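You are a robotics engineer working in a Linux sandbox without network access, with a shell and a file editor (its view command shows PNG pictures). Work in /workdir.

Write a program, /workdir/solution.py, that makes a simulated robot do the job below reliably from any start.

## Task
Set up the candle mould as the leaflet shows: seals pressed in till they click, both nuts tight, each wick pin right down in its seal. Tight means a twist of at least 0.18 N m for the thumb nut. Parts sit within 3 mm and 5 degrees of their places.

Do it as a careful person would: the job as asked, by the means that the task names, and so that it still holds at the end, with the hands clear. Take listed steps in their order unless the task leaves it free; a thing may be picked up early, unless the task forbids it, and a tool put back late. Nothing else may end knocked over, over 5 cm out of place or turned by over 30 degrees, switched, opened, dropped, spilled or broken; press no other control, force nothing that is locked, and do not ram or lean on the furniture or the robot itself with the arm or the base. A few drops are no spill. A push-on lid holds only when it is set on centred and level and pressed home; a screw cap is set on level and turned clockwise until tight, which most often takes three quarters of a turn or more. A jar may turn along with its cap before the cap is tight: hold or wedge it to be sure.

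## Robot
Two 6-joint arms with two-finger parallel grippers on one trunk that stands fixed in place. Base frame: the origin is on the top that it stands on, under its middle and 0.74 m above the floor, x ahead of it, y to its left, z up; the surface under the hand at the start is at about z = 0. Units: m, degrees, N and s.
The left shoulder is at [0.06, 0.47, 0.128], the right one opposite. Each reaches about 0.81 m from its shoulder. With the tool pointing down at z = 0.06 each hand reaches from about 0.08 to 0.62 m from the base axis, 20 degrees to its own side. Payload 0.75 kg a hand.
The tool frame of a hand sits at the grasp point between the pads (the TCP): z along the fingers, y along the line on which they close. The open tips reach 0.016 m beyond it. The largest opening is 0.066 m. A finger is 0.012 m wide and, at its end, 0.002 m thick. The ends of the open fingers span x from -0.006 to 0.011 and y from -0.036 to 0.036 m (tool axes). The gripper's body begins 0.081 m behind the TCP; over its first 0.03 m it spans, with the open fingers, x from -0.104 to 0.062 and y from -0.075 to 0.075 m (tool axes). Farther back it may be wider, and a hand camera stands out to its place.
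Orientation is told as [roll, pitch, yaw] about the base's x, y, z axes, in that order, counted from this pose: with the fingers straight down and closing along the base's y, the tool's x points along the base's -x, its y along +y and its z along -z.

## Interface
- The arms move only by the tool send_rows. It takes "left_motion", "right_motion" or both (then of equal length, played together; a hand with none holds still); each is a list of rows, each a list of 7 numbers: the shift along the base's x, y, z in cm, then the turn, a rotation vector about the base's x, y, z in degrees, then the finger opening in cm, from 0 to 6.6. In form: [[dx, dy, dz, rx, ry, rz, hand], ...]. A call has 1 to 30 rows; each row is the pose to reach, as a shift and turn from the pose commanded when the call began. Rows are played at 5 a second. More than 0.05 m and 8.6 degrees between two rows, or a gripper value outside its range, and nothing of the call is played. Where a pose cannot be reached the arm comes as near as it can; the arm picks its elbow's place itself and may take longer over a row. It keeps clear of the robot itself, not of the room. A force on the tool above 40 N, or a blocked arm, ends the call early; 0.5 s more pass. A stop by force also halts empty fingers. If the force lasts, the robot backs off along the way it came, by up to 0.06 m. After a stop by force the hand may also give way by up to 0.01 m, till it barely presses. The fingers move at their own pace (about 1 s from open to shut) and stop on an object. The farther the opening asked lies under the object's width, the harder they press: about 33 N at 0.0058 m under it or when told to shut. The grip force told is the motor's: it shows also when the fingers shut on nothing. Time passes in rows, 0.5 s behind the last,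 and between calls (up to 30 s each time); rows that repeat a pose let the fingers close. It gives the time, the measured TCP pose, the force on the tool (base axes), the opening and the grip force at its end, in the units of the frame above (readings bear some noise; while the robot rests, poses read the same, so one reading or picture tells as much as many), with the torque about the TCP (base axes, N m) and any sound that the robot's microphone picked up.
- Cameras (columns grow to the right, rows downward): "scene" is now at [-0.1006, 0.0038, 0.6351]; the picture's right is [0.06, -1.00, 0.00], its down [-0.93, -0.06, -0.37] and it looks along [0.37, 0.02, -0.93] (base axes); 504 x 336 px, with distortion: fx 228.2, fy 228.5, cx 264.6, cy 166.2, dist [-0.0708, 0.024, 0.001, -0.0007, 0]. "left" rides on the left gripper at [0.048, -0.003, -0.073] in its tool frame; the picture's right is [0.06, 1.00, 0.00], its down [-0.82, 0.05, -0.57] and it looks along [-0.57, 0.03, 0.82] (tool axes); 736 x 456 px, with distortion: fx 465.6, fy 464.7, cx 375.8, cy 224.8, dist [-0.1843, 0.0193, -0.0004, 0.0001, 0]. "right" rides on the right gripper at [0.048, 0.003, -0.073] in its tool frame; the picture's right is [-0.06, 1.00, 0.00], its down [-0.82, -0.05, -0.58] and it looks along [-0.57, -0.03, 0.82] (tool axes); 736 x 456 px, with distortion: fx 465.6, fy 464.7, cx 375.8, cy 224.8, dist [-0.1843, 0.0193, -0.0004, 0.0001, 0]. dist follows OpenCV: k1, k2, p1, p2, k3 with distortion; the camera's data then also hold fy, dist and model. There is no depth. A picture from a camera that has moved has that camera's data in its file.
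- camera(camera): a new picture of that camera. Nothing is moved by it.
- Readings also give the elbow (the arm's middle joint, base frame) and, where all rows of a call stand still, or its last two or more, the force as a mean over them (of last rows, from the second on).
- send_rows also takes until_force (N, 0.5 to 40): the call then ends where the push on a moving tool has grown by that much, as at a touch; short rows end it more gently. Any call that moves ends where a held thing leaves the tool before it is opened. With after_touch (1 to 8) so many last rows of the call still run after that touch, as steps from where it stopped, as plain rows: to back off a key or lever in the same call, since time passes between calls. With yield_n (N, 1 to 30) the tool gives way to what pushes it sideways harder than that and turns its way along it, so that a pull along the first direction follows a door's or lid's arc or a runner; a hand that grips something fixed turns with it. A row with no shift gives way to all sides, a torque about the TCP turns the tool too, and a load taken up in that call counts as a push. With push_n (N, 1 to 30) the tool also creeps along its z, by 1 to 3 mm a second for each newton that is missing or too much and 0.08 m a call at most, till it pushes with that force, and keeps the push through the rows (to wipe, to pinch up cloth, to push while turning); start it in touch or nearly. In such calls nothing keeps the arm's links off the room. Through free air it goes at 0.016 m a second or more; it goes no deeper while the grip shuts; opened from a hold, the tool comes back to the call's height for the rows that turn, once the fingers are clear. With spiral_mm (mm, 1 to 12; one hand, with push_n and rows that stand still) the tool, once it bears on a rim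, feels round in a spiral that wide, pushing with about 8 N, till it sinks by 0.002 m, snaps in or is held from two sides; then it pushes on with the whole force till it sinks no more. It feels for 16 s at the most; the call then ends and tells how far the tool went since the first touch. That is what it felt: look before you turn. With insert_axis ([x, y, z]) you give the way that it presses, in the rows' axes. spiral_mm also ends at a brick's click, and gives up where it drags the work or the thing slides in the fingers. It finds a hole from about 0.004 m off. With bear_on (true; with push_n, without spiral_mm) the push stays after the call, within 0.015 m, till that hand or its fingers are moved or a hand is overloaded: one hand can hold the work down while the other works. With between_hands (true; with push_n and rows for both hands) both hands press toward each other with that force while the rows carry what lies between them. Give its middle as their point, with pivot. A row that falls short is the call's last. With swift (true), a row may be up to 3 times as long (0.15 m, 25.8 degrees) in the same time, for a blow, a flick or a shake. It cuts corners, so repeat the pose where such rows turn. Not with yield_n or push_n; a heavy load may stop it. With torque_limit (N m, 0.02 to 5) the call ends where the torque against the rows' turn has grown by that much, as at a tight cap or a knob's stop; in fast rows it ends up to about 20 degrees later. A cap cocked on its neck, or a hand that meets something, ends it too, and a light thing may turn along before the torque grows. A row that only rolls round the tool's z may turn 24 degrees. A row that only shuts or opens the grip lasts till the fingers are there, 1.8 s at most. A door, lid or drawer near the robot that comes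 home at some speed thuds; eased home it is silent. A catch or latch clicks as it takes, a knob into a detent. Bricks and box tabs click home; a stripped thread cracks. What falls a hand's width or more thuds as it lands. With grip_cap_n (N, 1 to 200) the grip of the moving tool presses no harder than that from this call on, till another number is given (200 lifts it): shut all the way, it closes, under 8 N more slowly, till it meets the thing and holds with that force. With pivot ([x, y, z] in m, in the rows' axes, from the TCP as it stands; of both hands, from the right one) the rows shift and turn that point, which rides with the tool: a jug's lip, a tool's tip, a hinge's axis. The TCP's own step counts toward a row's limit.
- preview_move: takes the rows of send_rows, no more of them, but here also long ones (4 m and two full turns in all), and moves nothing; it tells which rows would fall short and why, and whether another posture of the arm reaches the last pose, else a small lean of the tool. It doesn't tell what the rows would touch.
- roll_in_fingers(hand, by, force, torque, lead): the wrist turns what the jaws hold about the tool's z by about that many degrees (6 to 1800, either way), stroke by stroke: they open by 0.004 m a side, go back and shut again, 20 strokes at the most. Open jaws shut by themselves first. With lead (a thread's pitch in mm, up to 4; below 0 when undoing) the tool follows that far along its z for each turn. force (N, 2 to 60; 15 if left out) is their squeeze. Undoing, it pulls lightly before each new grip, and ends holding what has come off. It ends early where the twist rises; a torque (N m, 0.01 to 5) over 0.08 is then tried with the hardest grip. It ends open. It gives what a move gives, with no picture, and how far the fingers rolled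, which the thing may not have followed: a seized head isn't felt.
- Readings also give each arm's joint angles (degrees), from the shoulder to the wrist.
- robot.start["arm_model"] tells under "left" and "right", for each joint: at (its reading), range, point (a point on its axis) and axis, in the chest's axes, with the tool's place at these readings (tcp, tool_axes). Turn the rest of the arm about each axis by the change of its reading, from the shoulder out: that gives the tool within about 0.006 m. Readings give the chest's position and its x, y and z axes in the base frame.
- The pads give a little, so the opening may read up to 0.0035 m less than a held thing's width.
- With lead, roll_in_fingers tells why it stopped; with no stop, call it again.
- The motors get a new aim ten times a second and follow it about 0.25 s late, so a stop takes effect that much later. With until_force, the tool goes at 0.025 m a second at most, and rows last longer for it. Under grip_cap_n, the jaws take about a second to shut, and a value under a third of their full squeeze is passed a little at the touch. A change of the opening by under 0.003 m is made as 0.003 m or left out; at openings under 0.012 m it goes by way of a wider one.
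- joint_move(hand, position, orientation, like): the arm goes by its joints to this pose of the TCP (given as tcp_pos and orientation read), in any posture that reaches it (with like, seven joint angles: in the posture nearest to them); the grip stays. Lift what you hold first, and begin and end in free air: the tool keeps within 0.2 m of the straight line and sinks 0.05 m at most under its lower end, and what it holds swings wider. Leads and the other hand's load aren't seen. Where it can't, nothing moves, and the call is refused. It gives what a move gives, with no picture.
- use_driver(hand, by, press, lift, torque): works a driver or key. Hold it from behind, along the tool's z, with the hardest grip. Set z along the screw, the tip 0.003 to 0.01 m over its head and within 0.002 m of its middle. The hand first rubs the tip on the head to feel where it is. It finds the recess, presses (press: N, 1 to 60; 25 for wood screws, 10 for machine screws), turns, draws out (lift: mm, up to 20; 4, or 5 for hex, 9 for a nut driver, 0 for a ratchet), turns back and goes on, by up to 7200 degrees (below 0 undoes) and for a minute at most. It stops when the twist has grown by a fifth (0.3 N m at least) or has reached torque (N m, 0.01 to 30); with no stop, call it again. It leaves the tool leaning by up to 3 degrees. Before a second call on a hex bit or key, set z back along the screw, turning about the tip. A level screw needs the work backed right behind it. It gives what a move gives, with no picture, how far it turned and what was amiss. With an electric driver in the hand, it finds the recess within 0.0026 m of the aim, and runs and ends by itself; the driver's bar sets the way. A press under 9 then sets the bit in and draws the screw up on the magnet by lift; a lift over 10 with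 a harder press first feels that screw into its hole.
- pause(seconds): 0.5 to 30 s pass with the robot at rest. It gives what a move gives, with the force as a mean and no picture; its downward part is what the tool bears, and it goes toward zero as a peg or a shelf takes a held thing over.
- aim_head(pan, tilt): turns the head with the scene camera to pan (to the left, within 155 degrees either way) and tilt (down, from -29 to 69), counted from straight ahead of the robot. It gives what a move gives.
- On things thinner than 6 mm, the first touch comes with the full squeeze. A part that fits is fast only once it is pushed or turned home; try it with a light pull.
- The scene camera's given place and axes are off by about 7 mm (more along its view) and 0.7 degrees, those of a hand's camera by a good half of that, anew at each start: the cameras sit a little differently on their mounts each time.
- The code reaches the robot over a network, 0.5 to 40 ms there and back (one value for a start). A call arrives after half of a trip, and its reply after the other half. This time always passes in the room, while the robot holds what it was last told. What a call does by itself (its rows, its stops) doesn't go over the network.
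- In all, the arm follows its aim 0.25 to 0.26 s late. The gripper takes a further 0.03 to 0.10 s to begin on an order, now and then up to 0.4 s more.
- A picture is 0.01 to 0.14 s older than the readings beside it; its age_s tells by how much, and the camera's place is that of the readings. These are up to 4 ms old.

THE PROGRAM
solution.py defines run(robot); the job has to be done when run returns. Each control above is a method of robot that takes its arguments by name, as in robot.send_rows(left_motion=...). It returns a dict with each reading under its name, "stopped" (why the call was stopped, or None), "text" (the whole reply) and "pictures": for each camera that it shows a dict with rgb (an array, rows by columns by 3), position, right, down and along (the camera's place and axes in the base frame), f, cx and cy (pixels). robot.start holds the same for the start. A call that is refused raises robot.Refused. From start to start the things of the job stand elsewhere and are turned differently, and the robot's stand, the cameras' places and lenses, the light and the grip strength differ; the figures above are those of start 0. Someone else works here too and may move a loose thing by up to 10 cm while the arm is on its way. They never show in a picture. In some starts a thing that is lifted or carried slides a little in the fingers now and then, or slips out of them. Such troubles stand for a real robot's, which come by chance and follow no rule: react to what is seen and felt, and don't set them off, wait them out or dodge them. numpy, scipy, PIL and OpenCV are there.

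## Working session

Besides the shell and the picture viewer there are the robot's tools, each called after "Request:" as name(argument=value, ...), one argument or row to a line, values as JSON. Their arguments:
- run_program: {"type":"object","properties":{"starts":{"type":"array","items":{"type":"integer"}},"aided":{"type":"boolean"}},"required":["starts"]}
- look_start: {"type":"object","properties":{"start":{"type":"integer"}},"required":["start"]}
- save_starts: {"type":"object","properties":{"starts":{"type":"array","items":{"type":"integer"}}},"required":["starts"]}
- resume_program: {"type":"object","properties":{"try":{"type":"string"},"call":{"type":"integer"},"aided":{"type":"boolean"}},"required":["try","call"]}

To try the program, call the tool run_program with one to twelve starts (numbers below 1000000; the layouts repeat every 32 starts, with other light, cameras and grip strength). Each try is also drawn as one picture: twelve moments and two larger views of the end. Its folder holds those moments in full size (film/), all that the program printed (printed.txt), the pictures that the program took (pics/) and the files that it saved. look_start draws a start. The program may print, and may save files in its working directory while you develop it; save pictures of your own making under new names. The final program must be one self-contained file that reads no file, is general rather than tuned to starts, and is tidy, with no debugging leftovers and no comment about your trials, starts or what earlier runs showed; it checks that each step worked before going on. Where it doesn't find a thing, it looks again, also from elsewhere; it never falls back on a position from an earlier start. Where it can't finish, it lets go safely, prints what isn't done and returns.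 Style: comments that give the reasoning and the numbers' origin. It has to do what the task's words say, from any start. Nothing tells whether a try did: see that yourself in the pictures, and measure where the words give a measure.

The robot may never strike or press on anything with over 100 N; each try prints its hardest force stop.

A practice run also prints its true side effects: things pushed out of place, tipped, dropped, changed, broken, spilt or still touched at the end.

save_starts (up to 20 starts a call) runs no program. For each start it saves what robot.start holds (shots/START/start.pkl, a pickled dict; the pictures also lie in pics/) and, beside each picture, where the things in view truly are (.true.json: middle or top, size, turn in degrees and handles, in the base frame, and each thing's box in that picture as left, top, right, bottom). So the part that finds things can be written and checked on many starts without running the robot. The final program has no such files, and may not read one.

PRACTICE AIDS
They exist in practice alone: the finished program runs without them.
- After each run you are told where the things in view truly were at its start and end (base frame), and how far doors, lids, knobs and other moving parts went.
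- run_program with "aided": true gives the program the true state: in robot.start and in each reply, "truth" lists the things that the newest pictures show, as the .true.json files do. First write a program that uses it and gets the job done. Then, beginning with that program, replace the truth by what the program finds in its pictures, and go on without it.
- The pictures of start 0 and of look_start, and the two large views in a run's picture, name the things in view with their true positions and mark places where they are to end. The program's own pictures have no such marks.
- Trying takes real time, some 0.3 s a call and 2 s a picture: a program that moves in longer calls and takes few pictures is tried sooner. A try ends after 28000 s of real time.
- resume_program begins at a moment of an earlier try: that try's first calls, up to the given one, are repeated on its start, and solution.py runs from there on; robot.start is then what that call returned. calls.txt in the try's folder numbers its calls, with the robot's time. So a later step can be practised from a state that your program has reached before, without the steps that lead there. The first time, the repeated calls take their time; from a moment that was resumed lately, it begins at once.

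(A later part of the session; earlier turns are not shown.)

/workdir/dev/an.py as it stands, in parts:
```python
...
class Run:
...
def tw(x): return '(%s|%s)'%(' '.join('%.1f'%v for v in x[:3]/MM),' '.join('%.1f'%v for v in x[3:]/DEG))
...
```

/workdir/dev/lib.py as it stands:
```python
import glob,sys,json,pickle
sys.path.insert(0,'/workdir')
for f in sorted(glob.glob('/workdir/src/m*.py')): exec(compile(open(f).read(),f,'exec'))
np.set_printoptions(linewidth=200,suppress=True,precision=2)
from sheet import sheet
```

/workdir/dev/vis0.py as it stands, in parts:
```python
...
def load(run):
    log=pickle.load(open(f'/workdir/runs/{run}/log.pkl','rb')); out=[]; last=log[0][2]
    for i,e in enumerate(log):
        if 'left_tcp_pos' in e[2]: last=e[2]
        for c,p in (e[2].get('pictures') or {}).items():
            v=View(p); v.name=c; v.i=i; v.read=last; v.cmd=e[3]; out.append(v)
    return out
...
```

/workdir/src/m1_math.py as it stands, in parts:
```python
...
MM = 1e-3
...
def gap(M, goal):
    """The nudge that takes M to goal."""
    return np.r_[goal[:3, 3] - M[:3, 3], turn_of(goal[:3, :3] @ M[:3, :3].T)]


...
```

```bash
cd /workdir/dev; python3 an.py 040_start123 440 800 settle | awk '{print}' | cut -c1-120 | head -300
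```

```text
445 878s stroke left z 141.65 turn 1398 T0.05 o26.2
455 895s stroke left z 140.53 turn 1719 T0.04 o26.8
464 911s stroke left z 139.80 turn 1929 T0.06 o26.8
470 923s measure nut flip 0 sup 0.75 n 75 moved (0.4 -2.8 0.9|-0.0 0.0 -0.0) no truth
473 929s measure nut flip 0 sup 0.75 n 74 moved (4.0 -1.5 1.7|-0.0 0.0 0.0) no truth
477 936s stroke left z 139.39 turn 2047 T-0.02 o26.8
486 951s stroke right z 139.43 turn 2037 T0.05 o26.2
492 960s stroke left z 139.30 turn 2073 T0.04 o26.8
500 972s stroke right z 139.30 turn 2073 T-0.01 o26.8
501 973s stroke left z 139.28 turn 2079 T0.03 o26.8
502 974s stroke right z 139.28 turn 2079 T0.04 o26.8
503 975s stroke left z 139.26 turn 2085 T0.08 o26.8
504 976s stroke right z 139.26 turn 2085 T0.03 o26.8
505 977s stroke left z 139.24 turn 2091 T0.04 o26.8
506 978s stroke right z 139.24 turn 2091 T0.07 o26.8
507 979s stroke left z 139.22 turn 2097 T0.04 o26.8
508 980s stroke right z 139.22 turn 2097 T0.03 o26.8
509 981s stroke left z 139.20 turn 2103 T0.07 o26.8
510 982s stroke right z 139.20 turn 2103 T0.05 o26.8
511 982s stroke left z 139.18 turn 2109 T0.07 o26.8
512 983s stroke right z 139.18 turn 2109 T0.01 o26.8
513 984s stroke left z 139.16 turn 2115 T0.10 o26.8
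514 985s stroke right z 139.16 turn 2115 T0.05 o26.8
515 986s stroke left z 139.14 turn 2121 T0.08 o26.8
516 987s stroke right z 139.14 turn 2121 T0.04 o26.8
517 988s stroke left z 139.12 turn 2126 T0.07 o26.8
518 989s stroke right z 139.12 turn 2127 T0.05 o26.8
519 990s stroke left z 139.10 turn 2132 T0.03 o26.8
520 991s stroke right z 139.10 turn 2133 T0.05 o26.8
521 992s stroke left z 139.07 turn 2139 T0.07 o26.8
522 993s stroke right z 139.07 turn 2139 T0.04 o26.8
523 994s stroke left z 139.05 turn 2144 T0.09 o26.4
528 1001s stroke right z 139.05 turn 2144 T0.03 o26.2
529 1002s stroke left z 139.04 turn 2150 T0.08 o26.4
530 1003s stroke right z 139.03 turn 2150 T0.06 o26.2
531 1004s stroke left z 139.01 turn 2156 T0.09 o26.4
532 1004s stroke right z 139.01 turn 2156 T0.04 o26.2
542 1020s stroke left z 138.99 turn 2162 T0.01 o26.4
543 1021s stroke right z 138.99 turn 2162 T0.06 o26.2
544 1022s stroke left z 138.97 turn 2168 T0.07 o26.4
545 1023s stroke right z 138.97 turn 2168 T0.07 o26.2
546 1024s stroke left z 138.95 turn 2174 T0.02 o26.4
547 1025s stroke right z 138.95 turn 2174 T0.01 o26.2
548 1026s stroke left z 138.93 turn 2180 T0.03 o26.4
549 1027s stroke right z 138.93 turn 2180 T0.05 o26.2
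550 1028s stroke left z 138.91 turn 2186 T0.07 o26.4
551 1029s stroke right z 138.91 turn 2186 T0.06 o26.2
552 1030s stroke left z 138.89 turn 2192 T0.06 o26.4
553 1031s stroke right z 138.89 turn 2192 T0.03 o26.2
554 1032s stroke left z 138.87 turn 2198 T0.07 o26.4
555 1033s stroke right z 138.87 turn 2198 T0.04 o26.2
556 1034s stroke left z 138.85 turn 2204 T0.11 o26.4
557 1034s stroke right z 138.85 turn 2204 T0.07 o26.2
558 1035s stroke left z 138.83 turn 2210 T0.07 o26.4
559 1036s stroke right z 138.83 turn 2210 T0.04 o26.2
560 1037s stroke left z 138.81 turn 2216 T0.07 o26.4
561 1038s stroke right z 138.81 turn 2216 T0.08 o26.2
562 1039s stroke left z 138.79 turn 2222 T0.05 o26.4
563 1040s stroke right z 138.78 turn 2222 T0.08 o26.2
564 1041s stroke left z 138.77 turn 2227 T0.04 o26.4
565 1042s stroke right z 138.76 turn 2228 T0.05 o26.2
566 1043s stroke left z 138.75 turn 2233 T0.09 o26.4
567 1044s stroke right z 138.74 turn 2234 T0.08 o26.2
568 1045s stroke left z 138.73 turn 2239 T0.08 o26.4
569 1046s stroke right z 138.72 turn 2240 T0.05 o26.2
570 1047s stroke left z 138.70 turn 2245 T0.06 o26.4
577 1057s stroke right z 138.70 turn 2245 T0.09 o26.8
578 1058s stroke left z 138.68 turn 2251 T-0.01 o26.4
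579 1059s stroke right z 138.68 turn 2252 T0.07 o26.8
580 1060s stroke left z 138.66 turn 2257 T0.09 o26.4
581 1061s stroke right z 138.66 turn 2258 T0.03 o26.8
582 1062s stroke left z 138.64 turn 2263 T0.05 o26.4
583 1063s stroke right z 138.64 turn 2263 T0.06 o26.8
591 1074s stroke left z 138.62 turn 2269 T0.05 o26.8
592 1076s stroke right z 138.62 turn 2269 T0.06 o26.8
593 1076s stroke left z 138.60 turn 2274 T0.07 o26.8
594 1077s stroke right z 138.60 turn 2275 T0.08 o26.8
595 1078s stroke left z 138.58 turn 2280 T0.08 o26.8
596 1079s stroke right z 138.58 turn 2281 T0.08 o26.8
597 1080s stroke left z 138.56 turn 2286 T0.07 o26.8
598 1081s stroke right z 138.56 turn 2287 T0.05 o26.8
599 1082s stroke left z 138.54 turn 2292 T0.09 o26.8
600 1083s stroke right z 138.54 turn 2293 T0.07 o26.8
601 1084s stroke left z 138.52 turn 2298 T0.13 o26.8
602 1085s stroke right z 138.52 turn 2299 T0.08 o26.8
603 1086s stroke left z 138.50 turn 2304 T0.09 o26.8
604 1087s stroke right z 138.50 turn 2305 T0.05 o26.8
605 1088s stroke left z 138.48 turn 2310 T0.09 o26.8
606 1089s stroke right z 138.48 turn 2311 T0.08 o26.8
607 1090s stroke left z 138.46 turn 2315 T0.09 o26.8
608 1091s stroke right z 138.46 turn 2316 T0.08 o26.8
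609 1092s stroke left z 138.44 turn 2321 T0.12 o26.8
610 1093s stroke right z 138.44 turn 2322 T0.08 o26.8
611 1094s stroke left z 138.42 turn 2327 T0.08 o26.8
612 1094s stroke right z 138.42 turn 2328 T0.06 o26.8
613 1095s stroke left z 138.40 turn 2333 T0.11 o26.8
614 1096s stroke right z 138.40 turn 2334 T0.07 o26.8
615 1097s stroke left z 138.38 turn 2339 T0.19 o27.0
616 1098s stroke right z 138.37 turn 2340 T0.05 o26.8
627 1116s stroke right z 138.35 turn 2346 T0.08 o26.8
628 1117s stroke right z 138.34 turn 2351 T0.07 o26.8
629 1118s stroke right z 138.31 turn 2358 T0.10 o26.8
630 1119s stroke right z 138.29 turn 2363 T0.02 o26.8
631 1120s stroke right z 138.27 turn 2369 T0.06 o26.8
632 1121s stroke right z 138.25 turn 2376 T0.06 o26.8
633 1122s stroke right z 138.23 turn 2381 T0.10 o26.8
634 1123s stroke right z 138.21 turn 2387 T0.06 o26.8
635 1124s stroke right z 138.19 turn 2393 T0.08 o26.8
636 1124s stroke right z 138.17 turn 2400 T0.05 o26.8
637 1126s stroke right z 138.15 turn 2405 T0.11 o26.8
638 1126s stroke right z 138.13 turn 2411 T0.04 o27.0
639 1127s stroke right z 138.11 turn 2417 T0.10 o27.0
640 1128s stroke right z 138.09 turn 2423 T0.14 o27.2
641 1129s stroke right z 138.07 turn 2429 T0.13 o27.2
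642 1130s stroke right z 138.05 turn 2435 T0.11 o27.2
643 1131s stroke right z 138.03 turn 2441 T0.12 o27.2
654 1149s stroke right z 138.01 turn 2446 T0.09 o26.4
655 1150s stroke right z 137.99 turn 2452 T0.08 o26.4
656 1151s stroke right z 137.96 turn 2458 T0.10 o26.4
657 1152s stroke right z 137.94 turn 2464 T0.13 o26.4
658 1153s stroke right z 137.92 turn 2470 T0.10 o26.4
659 1154s stroke right z 137.90 turn 2476 T0.12 o26.4
660 1155s stroke right z 137.88 turn 2482 T0.05 o26.4
661 1156s stroke right z 137.86 turn 2488 T0.12 o26.4
662 1156s stroke right z 137.84 turn 2494 T0.10 o26.4
663 1158s stroke right z 137.82 turn 2500 T0.14 o26.4
663 1158s level 0.12 [np.float64(0.14640018839273858), np.float64(0.12375973621513044)]
664 1158s stroke left z 138.38 turn 2340 T0.15 o26.8
665 1159s stroke right z 137.81 turn 2501 T0.14 o26.4
666 1160s stroke left z 138.37 turn 2341 T0.16 o26.8
667 1161s stroke right z 137.81 turn 2503 T0.16 o26.4
668 1162s stroke left z 138.36 turn 2344 T0.02 o26.4
669 1163s stroke right z 137.80 turn 2505 T0.18 o26.2
670 1164s stroke left z 138.36 turn 2344 T0.17 o26.4
671 1165s stroke right z 137.80 turn 2507 T0.16 o26.2
672 1166s stroke left z 138.35 turn 2346 T0.19 o26.4
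673 1167s stroke right z 137.79 turn 2508 T0.17 o26.2
674 1168s stroke left z 138.35 turn 2347 T0.25 o26.2
675 1169s stroke right z 137.78 turn 2510 T0.16 o26.2
676 1170s stroke right z 137.78 turn 2512 T0.19 o26.2
676 1170s level 0.18 [np.float64(0.20675730583327218), np.float64(0.18787989539218097)]
677 1171s stroke left z 138.35 turn 2348 T0.23 o26.2
678 1172s stroke right z 137.77 turn 2514 T0.16 o26.2
679 1173s stroke left z 138.34 turn 2350 T0.21 o26.2
680 1174s stroke right z 137.77 turn 2515 T0.21 o26.2
681 1175s stroke left z 138.33 turn 2352 T0.28 o26.2
682 1176s stroke right z 137.76 turn 2516 T0.24 o26.2
683 1176s stroke right z 137.75 turn 2519 T0.17 o26.2
684 1177s stroke right z 137.75 turn 2521 T0.24 o26.2
685 1178s stroke right z 137.74 turn 2522 T0.25 o26.2
685 1178s level 0.24 [np.float64(0.2516476229678492), np.float64(0.24609422969418054)]
686 1179s stroke left z 138.33 turn 2353 T0.28 o26.2
687 1180s stroke right z 137.74 turn 2524 T0.23 o26.2
688 1181s stroke left z 138.32 turn 2355 T0.29 o26.2
689 1182s stroke right z 137.73 turn 2526 T0.25 o26.2
690 1183s stroke left z 138.32 turn 2356 T0.28 o26.2
691 1184s stroke right z 137.72 turn 2527 T0.26 o26.2
692 1185s stroke left z 138.31 turn 2358 T0.29 o26.2
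693 1186s stroke right z 137.72 turn 2529 T0.28 o26.2
694 1187s stroke left z 138.31 turn 2359 T0.32 o26.2
695 1188s stroke right z 137.71 turn 2530 T0.27 o26.2
696 1189s stroke right z 137.71 turn 2532 T0.22 o26.2
697 1190s stroke right z 137.70 turn 2534 T0.30 o26.2
704 1200s stroke right z 137.70 turn 2535 T0.07 o26.4
705 1201s stroke right z 137.69 turn 2537 T0.07 o26.4
706 1202s stroke right z 137.68 turn 2540 T0.08 o26.4
707 1203s stroke right z 137.68 turn 2541 T0.10 o26.4
708 1204s stroke right z 137.67 turn 2543 T0.07 o26.4
708 1204s level 0.3 [np.float64(0.306380871690742), np.float64(0.08275045854816895)]
717 1218s mould (1.1 1.5 -0.6|0.1 0.1 1.3) sup 0.65 n 371
720 1224s measure nut flip 0 sup 0.68 n 74 moved (0.9 -1.3 -0.6|-0.0 -0.0 -0.0) no truth
723 1230s measure nut flip 0 sup 0.79 n 74 moved (0.4 0.4 -0.0|0.0 -0.0 0.0) no truth
731 1242s stroke left z 138.29 turn 2364 T0.06 o26.8
740 1257s stroke right z 137.65 turn 2548 T0.11 o26.8
741 1258s stroke left z 138.27 turn 2369 T0.16 o26.8
742 1259s stroke right z 137.63 turn 2554 T0.15 o26.8
743 1260s stroke left z 138.25 turn 2375 T0.15 o26.4
744 1261s stroke right z 137.61 turn 2560 T0.16 o26.8
744 1261s level 0.12 [np.float64(0.12345451949305822), np.float64(0.12623660758692135)]
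745 1262s stroke left z 138.25 turn 2377 T0.11 o26.4
746 1263s stroke right z 137.61 turn 2561 T0.16 o26.8
747 1264s stroke left z 138.24 turn 2378 T0.20 o26.4
748 1265s stroke right z 137.60 turn 2563 T0.17 o26.8
749 1266s stroke left z 138.24 turn 2379 T0.16 o26.2
750 1267s stroke right z 137.59 turn 2565 T0.13 o26.8
751 1268s stroke left z 138.23 turn 2381 T0.17 o26.2
752 1269s stroke right z 137.59 turn 2566 T0.13 o26.8
753 1270s stroke left z 138.23 turn 2382 T0.22 o26.2
754 1271s stroke right z 137.58 turn 2568 T0.14 o26.8
755 1272s stroke right z 137.58 turn 2570 T0.19 o26.8
756 1273s stroke right z 137.57 turn 2572 T0.13 o26.8
757 1274s stroke right z 137.56 turn 2574 T0.14 o26.8
758 1275s stroke right z 137.55 turn 2576 T0.15 o26.6
759 1276s stroke right z 137.55 turn 2578 T0.13 o26.4
760 1276s stroke right z 137.54 turn 2580 T0.17 o26.4
761 1278s stroke right z 137.54 turn 2582 T0.26 o26.4
761 1278s level 0.18 [np.float64(0.1863496906720073), np.float64(0.2033546599197644)]
762 1279s stroke left z 138.22 turn 2384 T0.21 o26.2
763 1280s stroke right z 137.53 turn 2583 T0.36 o26.4
764 1280s stroke left z 138.22 turn 2385 T0.27 o26.2
765 1282s stroke left z 138.21 turn 2387 T0.23 o26.2
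766 1282s stroke left z 138.20 turn 2389 T0.27 o26.2
766 1282s level 0.24 [np.float64(0.25069736645890045), np.float64(0.28088234833833914)]
767 1284s stroke left z 138.20 turn 2391 T0.28 o26.2
768 1284s stroke right z 137.53 turn 2584 T0.49 o26.4
769 1285s stroke left z 138.19 turn 2393 T0.21 o26.2
770 1286s stroke left z 138.19 turn 2395 T0.28 o26.2
771 1287s stroke left z 138.18 turn 2397 T0.25 o26.2
772 1288s stroke left z 138.17 turn 2398 T0.24 o26.2
773 1289s stroke left z 138.17 turn 2400 T0.27 o26.2
774 1290s stroke left z 138.16 turn 2402 T0.30 o26.2
775 1291s stroke left z 138.15 turn 2404 T0.32 o26.2
775 1291s level 0.3 [np.float64(0.3048682803925161), np.float64(0.38238785584633184)]
== 786 1304s plan pin cost 0.4 True left -55 [0.31 0.02 0.04]
789 1311s measure pin flip 0 sup 0.82 n 33 moved (2.6 2.0 -1.3|0.0 0.0 -0.0) no truth
795 1321s grip pin short 1.6 F 33
```

```bash
cd /workdir/runs/040_start123; ls; cat printed.txt | tail -30; grep -n "pop\|snap\|click" calls.txt | head -40; cd ..; for d in 039_* 040_* 03[0-8]_*; do echo -n "$d: "; python3 - <<EOF
import pickle,sys,os
p='$d/log.pkl'
if os.path.exists(p):
    sys.path.insert(0,'/workdir/dev')
    log,notes=pickle.load(open(p,'rb'))
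    H=[(i,e[2].get('heard')) for i,e in enumerate(log) if e[2].get('heard')]
    S={}
    for n in notes:
        if n[1]=='stroke': S[n[2]]=round(n[3]*1000,2)
    print(S,[(i,h) for i,h in H if 'snap' not in h])
else: print()
EOF
done
```

```text
calls.txt
film
film.png
log.pkl
pics
printed.txt
solution.py
trace.txt
  [350] stopped in row 5 (right hand): the held thing left the tool; the commanded pose is now the measured one
nut: the right arm was stopped
The nut has slipped out of the fingers.
nut: the nut was not where it had been seen
  [562] heard pop
  [591] heard pop
  [597] heard pop
  [602] heard pop
  [611] heard pop
  [644] heard pop
  [685] heard pop
  [732] heard pop
  [769] heard pop
The mould is set up.
real 4809 cpu 150 calls 876
039_start100: {'right': np.float64(138.84), 'left': np.float64(138.82)} []
039_start101: {} []
039_start102: {'right': np.float64(138.84), 'left': np.float64(138.83)} []
039_start103: {'right': np.float64(138.87), 'left': np.float64(138.84)} []
039_start104: {'right': np.float64(138.82), 'left': np.float64(138.8)} []
039_start105: {'right': np.float64(138.83), 'left': np.float64(138.84)} []
039_start106: {'right': np.float64(138.87), 'left': np.float64(138.8)} []
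039_start107: {'right': np.float64(138.85), 'left': np.float64(138.8)} []
039_start108: {'right': np.float64(138.77), 'left': np.float64(138.86)} []
039_start109: {'right': np.float64(138.85), 'left': np.float64(138.81)} []
039_start110: {'right': np.float64(138.84), 'left': np.float64(138.82)} []
039_start111: {'right': np.float64(138.74), 'left': np.float64(138.76)} []
040_start112: {'right': np.float64(139.8)} []
040_start113: {'right': np.float64(138.92), 'left': np.float64(138.83)} []
040_start114: {'right': np.float64(138.84), 'left': np.float64(138.78)} []
040_start115: {'right': np.float64(138.85), 'left': np.float64(138.88)} []
040_start116: {'right': np.float64(138.8), 'left': np.float64(138.82)} []
040_start117: {'right': np.float64(138.88), 'left': np.float64(138.84)} []
040_start118: {'right': np.float64(138.86), 'left': np.float64(138.87)} []
040_start119: {'right': np.float64(138.84), 'left': np.float64(138.86)} []
040_start120: {'right': np.float64(138.87), 'left': np.float64(138.84)} []
040_start121: {'right': np.float64(138.88), 'left': np.float64(138.86)} []
040_start122: {'right': np.float64(138.8), 'left': np.float64(138.84)} []
040_start123: {'right': np.float64(137.53), 'left': np.float64(138.15)} [(562, 'pop'), (591, 'pop'), (597, 'pop'), (602, 'pop'), (611, 'pop'), (644, 'pop'), (685, 'pop'), (732, 'pop'), (769, 'pop')]
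030_start12: {True: np.float64(138.85)} [(239, 'pop')]
031_start10: {'left': np.float64(138.85), 'right': np.float64(138.85)} []
031_start11: {'left': np.float64(138.81), 'right': np.float64(138.72)} []
031_start13: {} []
031_start15: {'left': np.float64(138.9), 'right': np.float64(138.84)} []
031_start16: {'left': np.float64(138.81), 'right': np.float64(138.86)} []
031_start2: {'left': np.float64(138.83), 'right': np.float64(138.73)} []
031_start6: {'left': np.float64(138.84), 'right': np.float64(138.87)} []
031_start9: {'left': np.float64(138.81), 'right': np.float64(138.78)} []
032_start2: {} []
033_start2: {} []
034_start2: {} []
035_start17: {'right': np.float64(138.79), 'left': np.float64(138.83)} []
035_start18: {} []
035_start19: {'right': np.float64(138.79), 'left': np.float64(138.88)} []
035_start21: {'right': np.float64(138.84), 'left': np.float64(138.83)} []
035_start22: {'right': np.float64(138.88), 'left': np.float64(138.85)} []
035_start23: {'right': np.float64(138.84), 'left': np.float64(138.83)} []
035_start24: {'right': np.float64(138.85), 'left': np.float64(138.86)} []
035_start26: {} []
036_start18: {'right': np.float64(138.86), 'left': np.float64(138.87)} []
036_start26: {'left': np.float64(138.83), 'right': np.float64(138.84)} []
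036_start27: {'right': np.float64(138.83), 'left': np.float64(138.86)} []
036_start28: {'right': np.float64(139.8)} [(383, 'thud')]
036_start29: {'right': np.float64(138.88), 'left': np.float64(138.8)} []
036_start31: {'right': np.float64(138.8), 'left': np.float64(138.87)} []
036_start35: {'right': np.float64(138.89), 'left': np.float64(138.82)} []
036_start52: {'right': np.float64(138.78), 'left': np.float64(138.84)} []
036_start57: {'right': np.float64(138.86), 'left': np.float64(138.86)} []
036_start62: {'right': np.float64(138.83), 'left': np.float64(138.86)} []
037_start1: {} [(62, 'thud'), (89, 'thud'), (126, 'thud, thud'), (235, 'thud, thud')]
037_start10: {} [(102, 'thud'), (121, 'thud'), (157, 'thud, thud, thud'), (207, 'thud'), (226, 'thud')]
037_start13: {} [(107, 'thud'), (161, 'thud'), (198, 'thud'), (251, 'thud')]
037_start20: {} [(62, 'thud'), (136, 'thud'), (155, 'thud'), (173, 'thud')]
037_start3: {} [(116, 'thud'), (132, 'thud, thud'), (171, 'thud'), (184, 'thud'), (247, 'thud')]
037_start6: {} [(67, 'thud'), (175, 'thud')]
038_start1: {} [(178, 'thud'), (240, 'thud, thud'), (263, 'thud'), (326, 'thud')]
038_start10: {} [(87, 'thud'), (252, 'thud'), (302, 'thud'), (449, 'thud')]
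038_start13: {} [(184, 'thud'), (255, 'thud'), (303, 'thud')]
038_start20: {} [(69, 'thud'), (205, 'thud'), (293, 'thud'), (424, 'thud')]
038_start3: {} [(135, 'thud'), (186, 'thud'), (284, 'thud'), (308, 'thud'), (402, 'thud')]
038_start6: {} [(176, 'thud'), (245, 'thud'), (435, 'thud')]
```

```bash
cd /workdir/dev; python3 an.py 040_start123 60 470 settle | cut -c1-150 | head -150; cat ../runs/040_start123/trace.txt | head -20
```

```text
63 182s grasp sup 0.84 n 68 (0.3 -0.1 0.3|0.2 0.6 0.2) no truth
63 182s grasp sup 0.85 n 67 (0.2 -0.1 0.3|0.3 0.8 0.2) no truth
63 182s local sup 0.92 n 67 (0.2 0.2 -0.2|0.0 0.0 0.0)
65 186s stage 0 (-0.0 -0.5 0.8|-0.2 -0.1 -0.1) [0.3, 0.4, 14.9] 
66 188s stage -16 (0.0 -0.0 -0.7|-0.2 -0.2 0.1) [6.8, -9.5, 26.0] snap
71 197s mould (-0.4 -0.1 -0.3|-0.0 0.0 -0.2) sup 0.78 n 219
71 197s seated small seal sup 0.90 n 44 (0.3 -0.2 -0.1|-0.0 0.0 0.0)
== 73 197s plan medium seal cost 0.0 True left 0 [0.31 0.08 0.01]
75 205s measure medium seal flip 0 sup 0.78 n 91 moved (0.2 0.3 0.2|-0.0 0.0 -0.0) no truth
81 215s grip medium seal short 5.6 F 33
85 225s grasp sup 0.71 n 81 (0.5 -0.2 -0.8|0.4 -0.0 -0.1) no truth
85 225s grasp sup 0.73 n 79 (0.6 -0.2 -0.9|0.5 -0.1 -0.1) no truth
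85 225s local sup 0.86 n 82 (0.0 -0.2 -0.6|0.0 -0.0 -0.1)
90 234s stage 0 (-0.2 0.7 2.1|-0.4 -0.2 0.0) [-1.7, 2.2, 15.4] 
91 237s stage -16 (-0.0 0.3 0.9|0.0 -0.3 0.0) [4.2, -4.7, 23.0] snap
96 244s mould (-0.2 0.0 -0.2|-0.0 0.0 -0.1) sup 0.82 n 214
96 244s seated medium seal sup 0.91 n 48 (0.2 -0.3 -0.1|-0.0 -0.0 0.0)
== 98 244s plan large seal cost 0.4 True left 20 [0.31 0.02 0.01]
100 251s measure large seal flip 0 sup 0.74 n 104 moved (0.7 -0.5 0.3|-0.0 -0.0 -0.0) no truth
103 257s grip large seal short 3.2 F 32
106 262s grasp sup 0.72 n 101 (0.1 -1.5 -0.7|-1.9 -0.3 0.7) no truth
106 262s grasp sup 0.73 n 102 (0.1 -1.6 -0.6|-2.3 -0.4 0.8) no truth
106 262s local sup 0.90 n 38 (0.3 0.3 -0.6|0.0 -0.0 -0.0)
111 272s stage 0 (-0.0 -0.3 0.8|-0.1 0.1 -0.1) [1.2, -3.3, 9.1] 
112 274s stage -16 (0.1 -0.2 0.5|-0.2 0.0 0.0) [6.1, -10.1, 20.7] 
113 276s stage -24 (0.3 -0.5 -0.3|-0.3 0.1 0.1) [7.6, -12.3, 27.1] snap
118 285s mould (-0.6 -0.0 -0.2|-0.0 0.1 -0.1) sup 0.80 n 202
118 285s seated large seal sup 0.89 n 53 (0.2 -0.2 0.0|-0.0 -0.0 0.0)
== 120 285s plan small tube cost 0.1 True left -10 [0.31 0.13 0.03]
122 290s measure small tube flip 0 sup 0.94 n 75 moved (0.2 0.0 -1.5|0.0 -0.0 -0.0) no truth
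128 299s grip small tube short 1.2 F 33
131 304s grasp sup 0.76 n 76 (0.1 -0.6 -0.1|0.2 0.2 0.1) no truth
131 304s grasp sup 0.76 n 74 (0.1 -0.6 -0.1|0.2 0.2 0.1) no truth
131 304s local sup 0.90 n 88 (0.0 -0.3 -0.1|0.0 0.0 0.0)
136 313s stage 4 (0.1 0.0 0.2|-0.1 0.1 0.1) [1.5, -1.5, 4.6] 
137 315s stage 0 (-0.1 0.2 -1.2|-0.2 -0.0 -0.1) [1.4, -0.4, 13.2] 
142 322s mould (0.4 -0.2 0.2|0.0 0.1 -0.1) sup 0.74 n 244
142 322s seated small tube sup 0.95 n 36 (0.6 0.0 -2.1|0.0 0.2 0.0)
== 144 322s plan medium tube cost 0.1 True left 0 [0.31 0.08 0.03]
146 329s measure medium tube flip 0 sup 0.94 n 91 moved (0.4 0.1 -1.0|0.0 0.0 -0.0) no truth
150 335s grip medium tube short 1.6 F 33
153 342s grasp sup 0.77 n 87 (-0.2 0.6 -0.1|0.6 0.4 -0.1) no truth
153 342s grasp sup 0.77 n 88 (-0.2 0.6 -0.1|0.6 0.4 -0.1) no truth
153 342s local sup 0.90 n 46 (0.2 0.1 -0.4|0.0 -0.0 0.2)
158 351s stage 4 (0.1 0.4 -0.2|-0.3 0.1 -0.5) [0.9, -1.4, 4.0] 
159 353s stage 0 (0.0 -0.1 -0.5|-0.1 -0.2 -0.5) [-2.8, 3.7, 14.3] 
164 360s mould (-0.0 -0.3 -0.2|0.1 0.1 0.0) sup 0.72 n 224
164 360s seated medium tube sup 0.94 n 44 (0.9 -0.2 -1.5|0.1 0.2 0.0)
== 166 360s plan large tube cost 0.1 True left 0 [0.31 0.02 0.03]
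168 365s measure large tube flip 0 sup 0.97 n 107 moved (0.4 0.5 -0.6|0.0 0.0 -0.0) no truth
174 376s grip large tube short 1.2 F 33
178 386s grasp sup 0.71 n 108 (-0.3 -1.1 -0.6|-0.1 0.2 0.1) no truth
178 386s grasp sup 0.71 n 105 (-0.3 -1.1 -0.9|-0.1 0.1 0.1) no truth
178 386s local sup 0.95 n 26 (0.5 0.2 -0.7|-0.0 -0.0 -0.0)
179 386s gone 0.61 w 0.06 (-0.3 -0.5 -0.0|0.0 0.0 0.1)
184 396s stage 4 (0.3 -0.4 2.2|0.0 -0.1 0.0) [1.8, -1.9, 4.3] 
185 398s stage 0 (0.3 0.1 -1.5|0.1 0.1 0.0) [-0.4, 1.9, 10.2] 
190 406s mould (-0.0 0.4 -0.9|0.0 0.0 0.3) sup 0.69 n 172
190 406s seated large tube sup 0.99 n 51 (-0.0 -0.4 -1.6|0.1 0.1 0.0)
== 193 410s plan pan cost 2.6 True right 20 [0.31 0.07 0.1 ]
195 414s measure pan flip 0 sup 0.87 n 233 moved (0.2 0.2 0.3|-0.0 -0.0 0.1) no truth
195 414s measure pan flip 3 sup 0.63 n 225 moved (0.1 -1.4 0.6|-0.0 0.0 -180.0) no truth
198 420s grip pan short 0.0 F 33
201 426s grasp sup 0.76 n 224 (-0.0 0.7 -0.3|-0.0 -0.2 -0.3) no truth
201 426s grasp sup 0.76 n 222 (-0.0 0.7 -0.3|0.0 -0.2 -0.3) no truth
201 426s local sup 0.00 n 0 (0.0 0.0 0.0|-0.0 -0.0 -0.0)
202 426s gone 0.62 w 0.09 (-0.5 -0.4 -0.0|-0.0 0.0 0.0)
207 435s stage 45 (-0.6 -1.0 -3.3|0.1 0.1 0.0) [5.0, 8.9, 2.8] 
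208 435s grasp sup 0.74 n 222 (0.0 0.0 -0.0|0.0 -0.0 -0.0) no truth
208 435s grasp sup 0.74 n 222 (0.0 0.0 -0.0|0.0 -0.0 -0.0) no truth
209 438s stage 23 (-0.5 -0.8 -2.0|0.1 0.1 0.1) [4.9, 7.8, 2.4] 
210 441s stage 0 (-0.6 -0.9 0.5|0.3 -0.1 0.1) [5.7, 8.0, 8.7] 
216 454s mould (-0.5 0.2 -0.3|0.0 0.0 -0.1) sup 0.55 n 85
216 454s seated pan sup 0.87 n 161 (-0.4 -1.0 0.1|0.1 -0.1 0.1)
== 219 458s plan bridge cost 3.5 True right 20 [0.31 0.07 0.12]
221 462s measure bridge flip 0 sup 0.89 n 97 moved (-0.1 0.1 0.1|-0.0 -0.0 0.0) no truth
221 462s measure bridge flip 3 sup 0.71 n 97 moved (-0.1 -0.4 0.2|-0.0 -0.0 -179.9) no truth
227 472s grip bridge short 0.4 F 33
230 479s grasp sup 0.75 n 101 (0.1 -0.7 0.1|-0.0 -0.0 -0.2) no truth
230 479s grasp sup 0.75 n 102 (0.1 -0.7 0.1|0.0 -0.0 -0.2) no truth
230 479s local sup 0.96 n 17 (-0.5 0.5 0.2|0.0 0.0 0.0)
231 479s gone 0.60 w 0.04 (-0.5 -0.4 -0.0|-0.0 -0.0 0.1)
236 488s stage 23 (-0.4 -0.6 1.8|-0.0 0.0 -0.3) [10.8, 19.6, 4.5] 
237 488s grasp sup 0.76 n 102 (0.1 -0.0 -0.2|0.1 0.1 -0.0) no truth
237 488s grasp sup 0.76 n 102 (0.1 -0.0 -0.2|0.1 0.1 -0.0) no truth
238 493s stage 0 (-0.3 -0.4 -0.3|-0.0 0.2 -0.3) [-0.1, 1.9, 12.0] 
244 505s mould (0.1 0.0 -0.4|0.1 0.1 0.0) sup 0.68 n 225
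244 505s seated bridge sup 0.73 n 77 (-0.3 -0.5 0.8|0.0 0.0 0.1)
== 248 516s plan nut cost 2.0 True right 0 [ 0.31 -0.03  0.15]
250 520s measure nut flip 0 sup 0.88 n 74 moved (0.4 -0.2 -0.4|0.0 -0.0 -0.0) no truth
255 529s grip nut short 1.8 F 33
258 534s grasp sup 0.86 n 51 (0.4 -0.2 -0.3|-0.0 0.3 0.0) no truth
258 534s grasp sup 0.84 n 51 (0.4 -0.2 -0.3|-0.0 0.3 0.0) no truth
258 534s local sup 0.63 n 112 (-0.6 -0.8 0.2|0.0 -0.0 0.1)
263 544s stage 0 (0.1 0.4 0.0|-0.0 -0.1 -0.4) [-0.1, -0.3, 5.2] 
265 548s pull [-1.73  1.6   2.5 ] [-12.6, -19.6, -25.4]
275 566s stroke right z 144.97 turn 439 T0.07 o26.0
288 590s stroke right z 143.87 turn 758 T0.06 o26.4
301 613s stroke right z 142.76 turn 1077 T0.05 o26.8
312 632s stroke right z 141.65 turn 1396 T0.07 o26.2
323 652s stroke right z 140.55 turn 1715 T0.03 o26.4
336 675s stroke right z 139.80 turn 1929 T0.07 o26.2
== 340 679s plan nut cost 8.0 False right 0 [0.2  0.01 0.  ]
342 689s measure nut flip 0 sup 0.87 n 74 moved (0.5 -0.8 -0.5|-0.0 -0.0 0.0) no truth
348 699s grip nut short 1.2 F 33
350 704s trouble the right arm was stopped
356 713s find missing [] hints []
358 719s way up [(np.float64(0.8561223071613467), np.float64(0.9999999999733333)), (np.float64(0.4322554249426507), np.float64(0.9999999999714284))]
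== 362 719s plan nut cost 9.2 False right 10 [ 0.2  -0.03  0.  ]
364 726s measure nut flip 0 sup 0.04 n 74 moved (4.7 8.7 1.8|0.0 0.0 -0.0) no truth
368 732s find missing [] hints []
370 739s way up [(np.float64(0.8348399685126446), np.float64(0.9999999999733333)), (np.float64(0.4743781971550355), np.float64(0.9999999999710143))]
370 739s trouble the nut was not where it had been seen
== 371 739s plan nut cost 9.2 False right 10 [ 0.2  -0.03  0.  ]
373 746s measure nut flip 0 sup 0.82 n 74 moved (-0.2 -0.7 -0.1|0.0 -0.0 0.0) no truth
377 753s grip nut short 1.2 F 33
380 759s grasp sup 0.89 n 55 (-0.3 0.5 -0.3|0.2 0.2 -0.0) no truth
380 759s grasp sup 0.89 n 53 (-0.3 0.5 -0.3|0.3 0.2 -0.0) no truth
385 769s stage 0 (1.0 -1.7 -1.9|-0.3 0.2 -0.4) [2.0, 4.8, 10.3] 
== 391 778s plan nut cost 2.7 True left 0 [0.31 0.17 0.15]
394 784s measure nut flip 0 sup 0.81 n 74 moved (1.8 -1.2 -1.1|0.0 0.0 0.0) no truth
400 794s grip nut short 1.2 F 33
403 802s grasp sup 0.77 n 52 (0.9 -0.3 -0.3|-0.1 0.6 0.0) no truth
403 802s grasp sup 0.77 n 53 (0.9 -0.3 -0.3|-0.1 0.6 0.0) no truth
403 802s local sup 0.68 n 120 (0.3 -2.7 0.1|-0.0 -0.0 1.2)
408 811s stage 0 (-0.1 0.5 0.1|-0.1 0.1 -0.4) [-2.5, 1.2, 6.1] 
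410 815s pull [-0.2  0.   0.1] [1.3, -1.7, -11.5]
418 830s stroke left z 144.97 turn 440 T0.06 o26.4
425 842s stroke left z 143.86 turn 759 T0.05 o26.4
435 860s stroke left z 142.75 turn 1079 T0.04 o26.8
445 878s stroke left z 141.65 turn 1398 T0.05 o26.2
455 895s stroke left z 140.53 turn 1719 T0.04 o26.8
464 911s stroke left z 139.80 turn 1929 T0.06 o26.8
470 923s measure nut flip 0 sup 0.75 n 75 moved (0.4 -2.8 0.9|-0.0 0.0 -0.0) no truth
53 ('plan', 'small seal', np.float64(0.7749280668241604), True, 'left', -20) cpu 67
73 ('plan', 'medium seal', np.float64(0.0206362038793592), True, 'left', 0) cpu 72
98 ('plan', 'large seal', np.float64(0.36480591978943505), True, 'left', 20) cpu 78
120 ('plan', 'small tube', np.float64(0.06350850143596691), True, 'left', -10) cpu 82
144 ('plan', 'medium tube', np.float64(0.10305469722241643), True, 'left', 0) cpu 87
166 ('plan', 'large tube', np.float64(0.05975270835069771), True, 'left', 0) cpu 90
193 ('plan', 'pan', np.float64(2.5882023174067164), True, 'right', 20) cpu 94
219 ('plan', 'bridge', np.float64(3.474547999832912), True, 'right', 20) cpu 97
248 ('plan', 'nut', np.float64(2.017555823959591), True, 'right', 0) cpu 109
340 ('plan', 'nut', np.float64(7.996724024226904), False, 'right', 0) cpu 119
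350 ('trouble', 'the right arm was stopped') cpu 120
362 ('plan', 'nut', np.float64(9.246981464116878), False, 'right', 10) cpu 127
370 ('trouble', 'the nut was not where it had been seen') cpu 132
371 ('plan', 'nut', np.float64(9.238326580602912), False, 'right', 10) cpu 135
391 ('plan', 'nut', np.float64(2.7006068081028274), True, 'left', 0) cpu 137
786 ('plan', 'pin', np.float64(0.4013492355927963), True, 'left', -55) cpu 144
818 ('plan', 'pin', np.float64(0.12346263852321791), True, 'left', -60) cpu 146
846 ('plan', 'pin', np.float64(0.832262727044453), True, 'left', -55) cpu 147
```

```bash
cd /workdir; ls shots | head -3; f=$(ls shots/0/pics/*.true.json | head -1); python3 -c "
import json;d=json.load(open('$f'));print(json.dumps(d)[:1500])"; ls dev; ls runs | grep -n "030\|029\|028"; cat runs/030_start12/printed.txt | tail -40 | cut -c1-200
```

```text
0
1
10
{"time_s": 0.0, "things": [{"name": "small mould tube", "centre": [0.332, 0.099, 0.038], "size": [0.032, 0.032, 0.075], "yaw": -56.0, "tilt": 0, "foot_top_z": [0.0, 0.075], "box": [284, -20, 353, 61]}, {"name": "medium mould tube", "centre": [0.269, 0.177, 0.038], "size": [0.04, 0.04, 0.075], "yaw": 49.0, "tilt": 0, "foot_top_z": [0.0, 0.075], "box": [443, -57, 509, -40]}, {"name": "large mould tube", "centre": [0.505, 0.273, 0.038], "size": [0.048, 0.048, 0.075], "yaw": 147.0, "tilt": 0, "foot_top_z": [0.0, 0.075], "box": [497, 209, 546, 310]}, {"name": "pouring pan", "centre": [0.03, -0.262, 0.011], "size": [0.222, 0.058, 0.022], "yaw": -29.0, "tilt": 0, "foot_top_z": [0.0, 0.022]}, {"name": "wick bridge", "centre": [0.176, -0.35, 0.008], "size": [0.222, 0.018, 0.016], "yaw": -90.0, "tilt": 0, "foot_top_z": [0.0, 0.016]}, {"name": "wick pin", "centre": [0.336, 0.284, 0.072], "size": [0.014, 0.014, 0.133],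 "yaw": -90.0, "tilt": 1, "foot_top_z": [0.005, 0.138], "box": [622, 56, 710, 133]}, {"name": "wick pin", "centre": [0.336, 0.24, 0.072], "size": [0.014, 0.014, 0.133], "yaw": -90.0, "tilt": 1, "foot_top_z": [0.005, 0.138], "box": [556, 45, 631, 121]}, {"name": "wick pin", "centre": [0.336, 0.194, 0.072], "size": [0.014, 0.014, 0.133], "yaw": -90.0, "tilt": 1, "foot_top_z": [0.005, 0.138], "box": [482, 36, 537, 109]}, {"name": "small seal", "centre": [0.06, 0.167, 0.014], "size": [0.034, 0.034, 0.027], "yaw": 89.0, "tilt": 0, "foot_top_z": [0.0, 0.027]}, {"name": "medium se
aid.py
an.py
c1.py
c2.py
c3.py
c4.py
c5.py
c6.py
cal020.pkl
cal3.pkl
calib.pkl
chk.py
chk2.py
d1.py
devtail.py
dr.py
ds.py
e1.py
e2.py
e3.py
e30.py
e31.py
e32.py
e33.py
ed.py
explib.py
feas.py
fing0.py
fing1.py
fitbase.py
fiterr.py
fo.py
fp.py
fric.py
fric2.py
fs.py
ft.py
geo1.py
h1.py
h2.py
h3.py
h4.py
hull.py
kfit.py
kin.py
lagfit.py
lib.py
mk.py
mo.py
mo2.py
mo3.py
ms.py
mv.py
nc.py
nc2.py
nc3.py
ng.py
ng2.py
nm.py
nu.py
nv.py
o1.py
off.py
p1.py
p1a.txt
p1b.txt
p2.py
plot.py
probe.pkl
probe.py
probe2.py
probe3.py
pt.py
r1.py
r2.py
r3.py
r4.py
r5.py
r6.py
r7.py
r8.py
rs.py
s1.py
s2.py
s3.py
s4.py
s5.py
s6.py
s7.py
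s8.py
s9.py
sights.pkl
sl.py
so.py
st.py
state.pkl
t.py
t1.py
t2.py
t3.py
t4.py
t4b.py
t5.py
t6.py
tr.py
truth.pkl
vis0.py
wu.py
x1.py
x10.py
x11.py
x12.py
x13.py
x14.py
x15.py
x16.py
x2.py
x3.py
x4.py
x5.py
x6.py
x7.py
x8.py
x9.py
47:028_start12
48:029_start12
49:030_start12
pin: the right arm was stopped
Traceback (most recent call last):
  File "solution.py", line 2129, in install
    self.take(part, plan.pick)
    ~~~~~~~~~^^^^^^^^^^^^^^^^^
  File "solution.py", line 1813, in take
    arm.glide(raised(tool, LIFT), 6 * MM)
    ~~~~~~~~~^^^^^^^^^^^^^^^^^^^^^^^^^^^^
  File "solution.py", line 652, in glide
    self.move(self.line(goal, step))
    ~~~~~~~~~^^^^^^^^^^^^^^^^^^^^^^^
  File "solution.py", line 623, in move
    raise Trouble(f"the {self.hand} arm was stopped")
<run_path>.Trouble: the right arm was stopped

During handling of the above exception, another exception occurred:

Traceback (most recent call last):
  File "solution.py", line 2225, in run
    try: main(rec)
         ~~~~^^^^^
  File "solution.py", line 2256, in main
    job.step('pin')
    ~~~~~~~~^^^^^^^
  File "solution.py", line 2174, in step
    self.install(*self.easiest(jobs))
    ~~~~~~~~~~~~^^^^^^^^^^^^^^^^^^^^^
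  File "solution.py", line 2148, in install
    self.recover()
    ~~~~~~~~~~~~^^
  File "solution.py", line 2116, in recover
    self.find_again(part)
    ~~~~~~~~~~~~~~~^^^^^^
  File "solution.py", line 1617, in find_again
    self.find([part], [view for view in views if view], self.area | near)
    ~~~~~~~~~^^^^^^^^^^^^^^^^^^^^^^^^^^^^^^^^^^^^^^^^^^^^^^^^^^^^^^^^^^^^
  File "solution.py", line 1603, in find
    raise Lost(f"not found: {', '.join(missing)}")
<run_path>.Lost: not found: pin
real 1390 cpu 34 calls 289
```

```bash
cd /workdir/dev; cat > /tmp/q.py <<'EOF'
from an import *
for d in sorted(glob.glob('/workdir/runs/039_*')+glob.glob('/workdir/runs/040_*')+glob.glob('/workdir/runs/036_*')):
    try: r=Run(d.split('/')[-1])
    except Exception as e: continue
    P=[n for n in r.notes if n[1]=='pull']
    S=[n for n in r.notes if n[1]=='level']
    if not P: continue
    M=[n for n in r.notes if n[1]=='measure' and n[2]=='nut' and n[7][2,3]>0.1]
    print(d.split('/')[-1],' | '.join('%s %s'%((n[2]/MM).round(1),n[3]) for n in P),'  ',[tw(gap(n[7],n[6]))[:16] for n in M])
EOF
cp /tmp/q.py q1.py; python3 q1.py
```

```text
036_start18 [-0.1  0.   0. ] [0.2, 0.5, -11.3] | [-2.2  0.2  0.3] [-0.9, 0.4, -13.6]    ['(-2.5 -0.1 1.0|-', '(-0.8 0.9 0.4|0.']
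036_start26 [-0.2  0.1 -0. ] [4.9, -6.5, -10.8] | [-0.  -0.   0.2] [-0.5, 0.1, -14.9]    ['(-0.3 -0.4 0.7|-', '(0.1 0.6 0.5|0.0']
036_start27 [-0.9  0.   0.1] [-5.9, -10.3, -21.1] | [0.  0.  0.1] [4.6, -4.5, -8.2]    ['(-0.9 -1.1 0.6|-', '(-1.5 0.4 0.6|0.']
036_start28 [0. 0. 0.] [1.6, 2.1, -15.0]    []
036_start29 [0.1 0.  0.2] [-4.0, -9.4, -19.3] | [-0.9  0.1 -0. ] [0.1, -1.1, -13.9]    ['(-0.3 -0.7 1.2|-', '(1.1 0.4 0.6|0.0']
036_start31 [-0.3  0.   0.2] [-5.2, -7.5, -20.2] | [ 0.1 -0.   0.1] [1.3, -1.6, -13.1]    ['(-0.2 -0.3 1.3|-', '(-0.3 0.9 0.8|0.']
036_start35 [ 0.1 -0.  -0. ] [5.5, 6.2, -6.2] | [-0.9 -0.1  0.4] [-2.6, 5.0, -17.3]    ['(-0.3 0.6 1.3|-0', '(0.7 1.5 0.6|0.0']
036_start52 [-1.  -0.1  0.3] [2.5, 4.7, -12.4] | [-0.1 -0.   0.1] [-3.9, 5.4, -20.3]    ['(0.4 -0.1 0.9|-0', '(-1.2 0.2 0.9|0.']
036_start57 [0. 0. 0.] [8.6, 18.0, -8.2] | [-0.3  0.1  0.1] [-4.7, 3.7, -18.4]    ['(0.4 -1.5 0.9|-0', '(0.5 -0.2 0.7|0.']
036_start62 [-0.1  0.1  0.1] [1.7, 1.8, -9.9] | [0.1 0.  0.1] [-1.6, 2.7, -14.9]    ['(0.1 0.0 0.8|-0.', '(1.4 1.1 0.8|0.0']
039_start100 [-0.4  0.   0.2] [-0.5, -1.0, -14.3] | [-0.   0.1  0.2] [-2.0, 2.1, -16.3]    ['(0.7 0.1 0.8|-0.', '(-1.1 0.9 0.7|0.']
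039_start102 [-0.  -0.   0.1] [-0.9, 0.0, -15.1] | [ 0.  -0.   0.1] [-1.5, 2.3, -16.2]    ['(0.9 0.0 0.6|-0.', '(0.8 1.4 0.6|0.0']
039_start103 [-1.2 -0.1 -0.1] [0.3, 1.2, -17.2] | [ 1.7 -1.7  4.5] [0.1, -0.6, -5.9] | [-1.2  0.3  0.2] [-4.4, 4.4, -20.5]    ['(-1.5 -0.9 0.7|-', '(-0.9 0.2 0.1|0.']
039_start104 [-1.1 -0.2  0. ] [2.8, 5.3, -9.6] | [-0.   0.   0.1] [0.9, -1.2, -12.4]    ['(0.8 -1.1 1.0|-0', '(-1.9 0.6 1.0|0.']
039_start105 [0. 0. 0.] [-0.1, 2.1, -14.3] | [-0.4 -0.   0.1] [-2.1, 1.6, -17.2]    ['(-0.6 -0.9 1.1|-', '(-0.1 -0.5 0.8|0']
039_start106 [ 0.  -0.   0.2] [4.7, 6.8, -12.0] | [-0.1  0.  -0. ] [-1.2, 0.7, -19.5]    ['(-0.2 0.2 0.8|-0', '(0.3 0.7 0.6|0.0']
039_start107 [ 0.  -0.   0.2] [2.7, 5.4, -10.6] | [-1.1  0.2  0.5] [-7.7, 11.4, -21.8]    ['(-0.2 -0.4 0.7|-', '(0.4 1.2 0.9|0.0']
039_start108 [ 0.  -0.1  0.2] [3.6, 3.3, -11.9] | [-0.1  0.1  0.1] [-3.2, 5.8, -19.2]    ['(0.6 -1.0 0.8|-0', '(0.2 -0.5 0.7|0.']
039_start109 [-0.6 -0.2  0.2] [-2.8, -2.7, -17.1] | [-0. -0.  0.] [3.8, -6.2, -7.8]    ['(2.2 -0.2 1.2|0.', '(-0.9 0.4 0.6|0.']
039_start110 [-0.2 -0.   0.1] [-5.2, -8.4, -20.3] | [-1.8  0.2  0.4] [0.1, -0.7, -14.8]    ['(-1.2 -0.6 1.0|-', '(1.5 0.5 0.6|0.0']
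039_start111 [-0.3 -0.1  0.1] [-1.2, -2.7, -18.4] | [ 0.  -0.1 -0.1] [6.6, -10.4, -6.7]    ['(1.3 -1.2 0.9|-0', '(-0.0 0.6 0.8|0.', '(-0.1 -1.2 -0.0|', '(-0.2 0.5 -0.2|0']
040_start112 [-0.  -0.   0.1] [-2.2, -6.9, -16.3]    []
040_start113 [-0.1 -0.   0.1] [-4.4, -6.6, -19.7] | [-0.  -0.   0.1] [6.6, -7.9, -6.5]    ['(-0.3 -1.0 1.3|-', '(0.4 0.4 0.7|0.0']
040_start114 [-0.1  0.1  0.1] [-0.3, -0.5, -12.9] | [-0.1 -0.1  0.1] [-1.2, 2.6, -17.6]    ['(-0.4 -0.1 1.0|-', '(-0.1 1.0 0.6|0.', '(-0.0 -0.0 0.0|-', '(-0.0 1.0 -0.3|0']
040_start115 [-0.7 -0.3  0.3] [-0.2, 1.6, -13.5] | [-0.2 -0.1  0.2] [-7.3, 12.0, -22.4]    ['(-0.3 -0.8 1.0|-', '(-1.1 0.3 0.8|0.']
040_start116 [ 0.  -0.   0.1] [2.4, 3.4, -13.5] | [-0.  0. -0.] [6.3, -10.2, -8.3]    ['(0.9 0.0 0.8|-0.', '(-0.1 1.4 0.6|0.']
040_start117 [-0.1  0.  -0.1] [2.1, 4.4, -14.0] | [-0.7 -0.   0.3] [-4.3, 5.5, -19.9]    ['(-1.6 -0.2 0.9|-', '(-0.1 1.0 0.6|0.']
040_start118 [-0.   0.1  0.1] [2.7, 3.4, -13.7] | [-1.9  0.2  0.2] [-5.3, 9.2, -22.0]    ['(-2.2 0.6 0.7|-0', '(0.6 1.5 0.7|0.0']
040_start119 [0.1 0.  0.1] [1.7, 3.9, -9.2] | [0.1 0.1 0.1] [9.9, -15.2, -4.7]    ['(0.1 -0.6 0.7|-0', '(0.2 0.9 0.7|0.0']
040_start120 [-0.6 -0.1  0.4] [-5.3, -7.2, -19.4] | [0.  0.1 0. ] [10.7, -16.1, -0.3]    ['(0.5 -0.8 0.7|-0', '(-0.4 0.8 0.7|0.']
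040_start121 [-0. -0. -0.] [6.7, 11.1, -6.5] | [-0.7  0.1 -0.2] [0.6, -0.6, -15.6]    ['(-1.4 -0.9 0.8|-', '(1.1 0.1 0.7|0.0']
040_start122 [0.1 0.  0.2] [9.6, 15.5, -4.5] | [ 0.2 -0.2  6.8] [-1.6, -0.7, -6.3] | [-1.2 -0.   0.6] [-8.8, 10.4, -22.3]    ['(-1.2 -0.4 0.8|0', '(0.6 1.0 1.1|0.0']
040_start123 [-1.7  1.6  2.5] [-12.6, -19.6, -25.4] | [-0.2  0.   0.1] [1.3, -1.7, -11.5]    ['(0.4 -2.8 0.9|-0', '(4.0 -1.5 1.7|-0', '(0.9 -1.3 -0.6|-', '(0.4 0.4 -0.0|0.']
```

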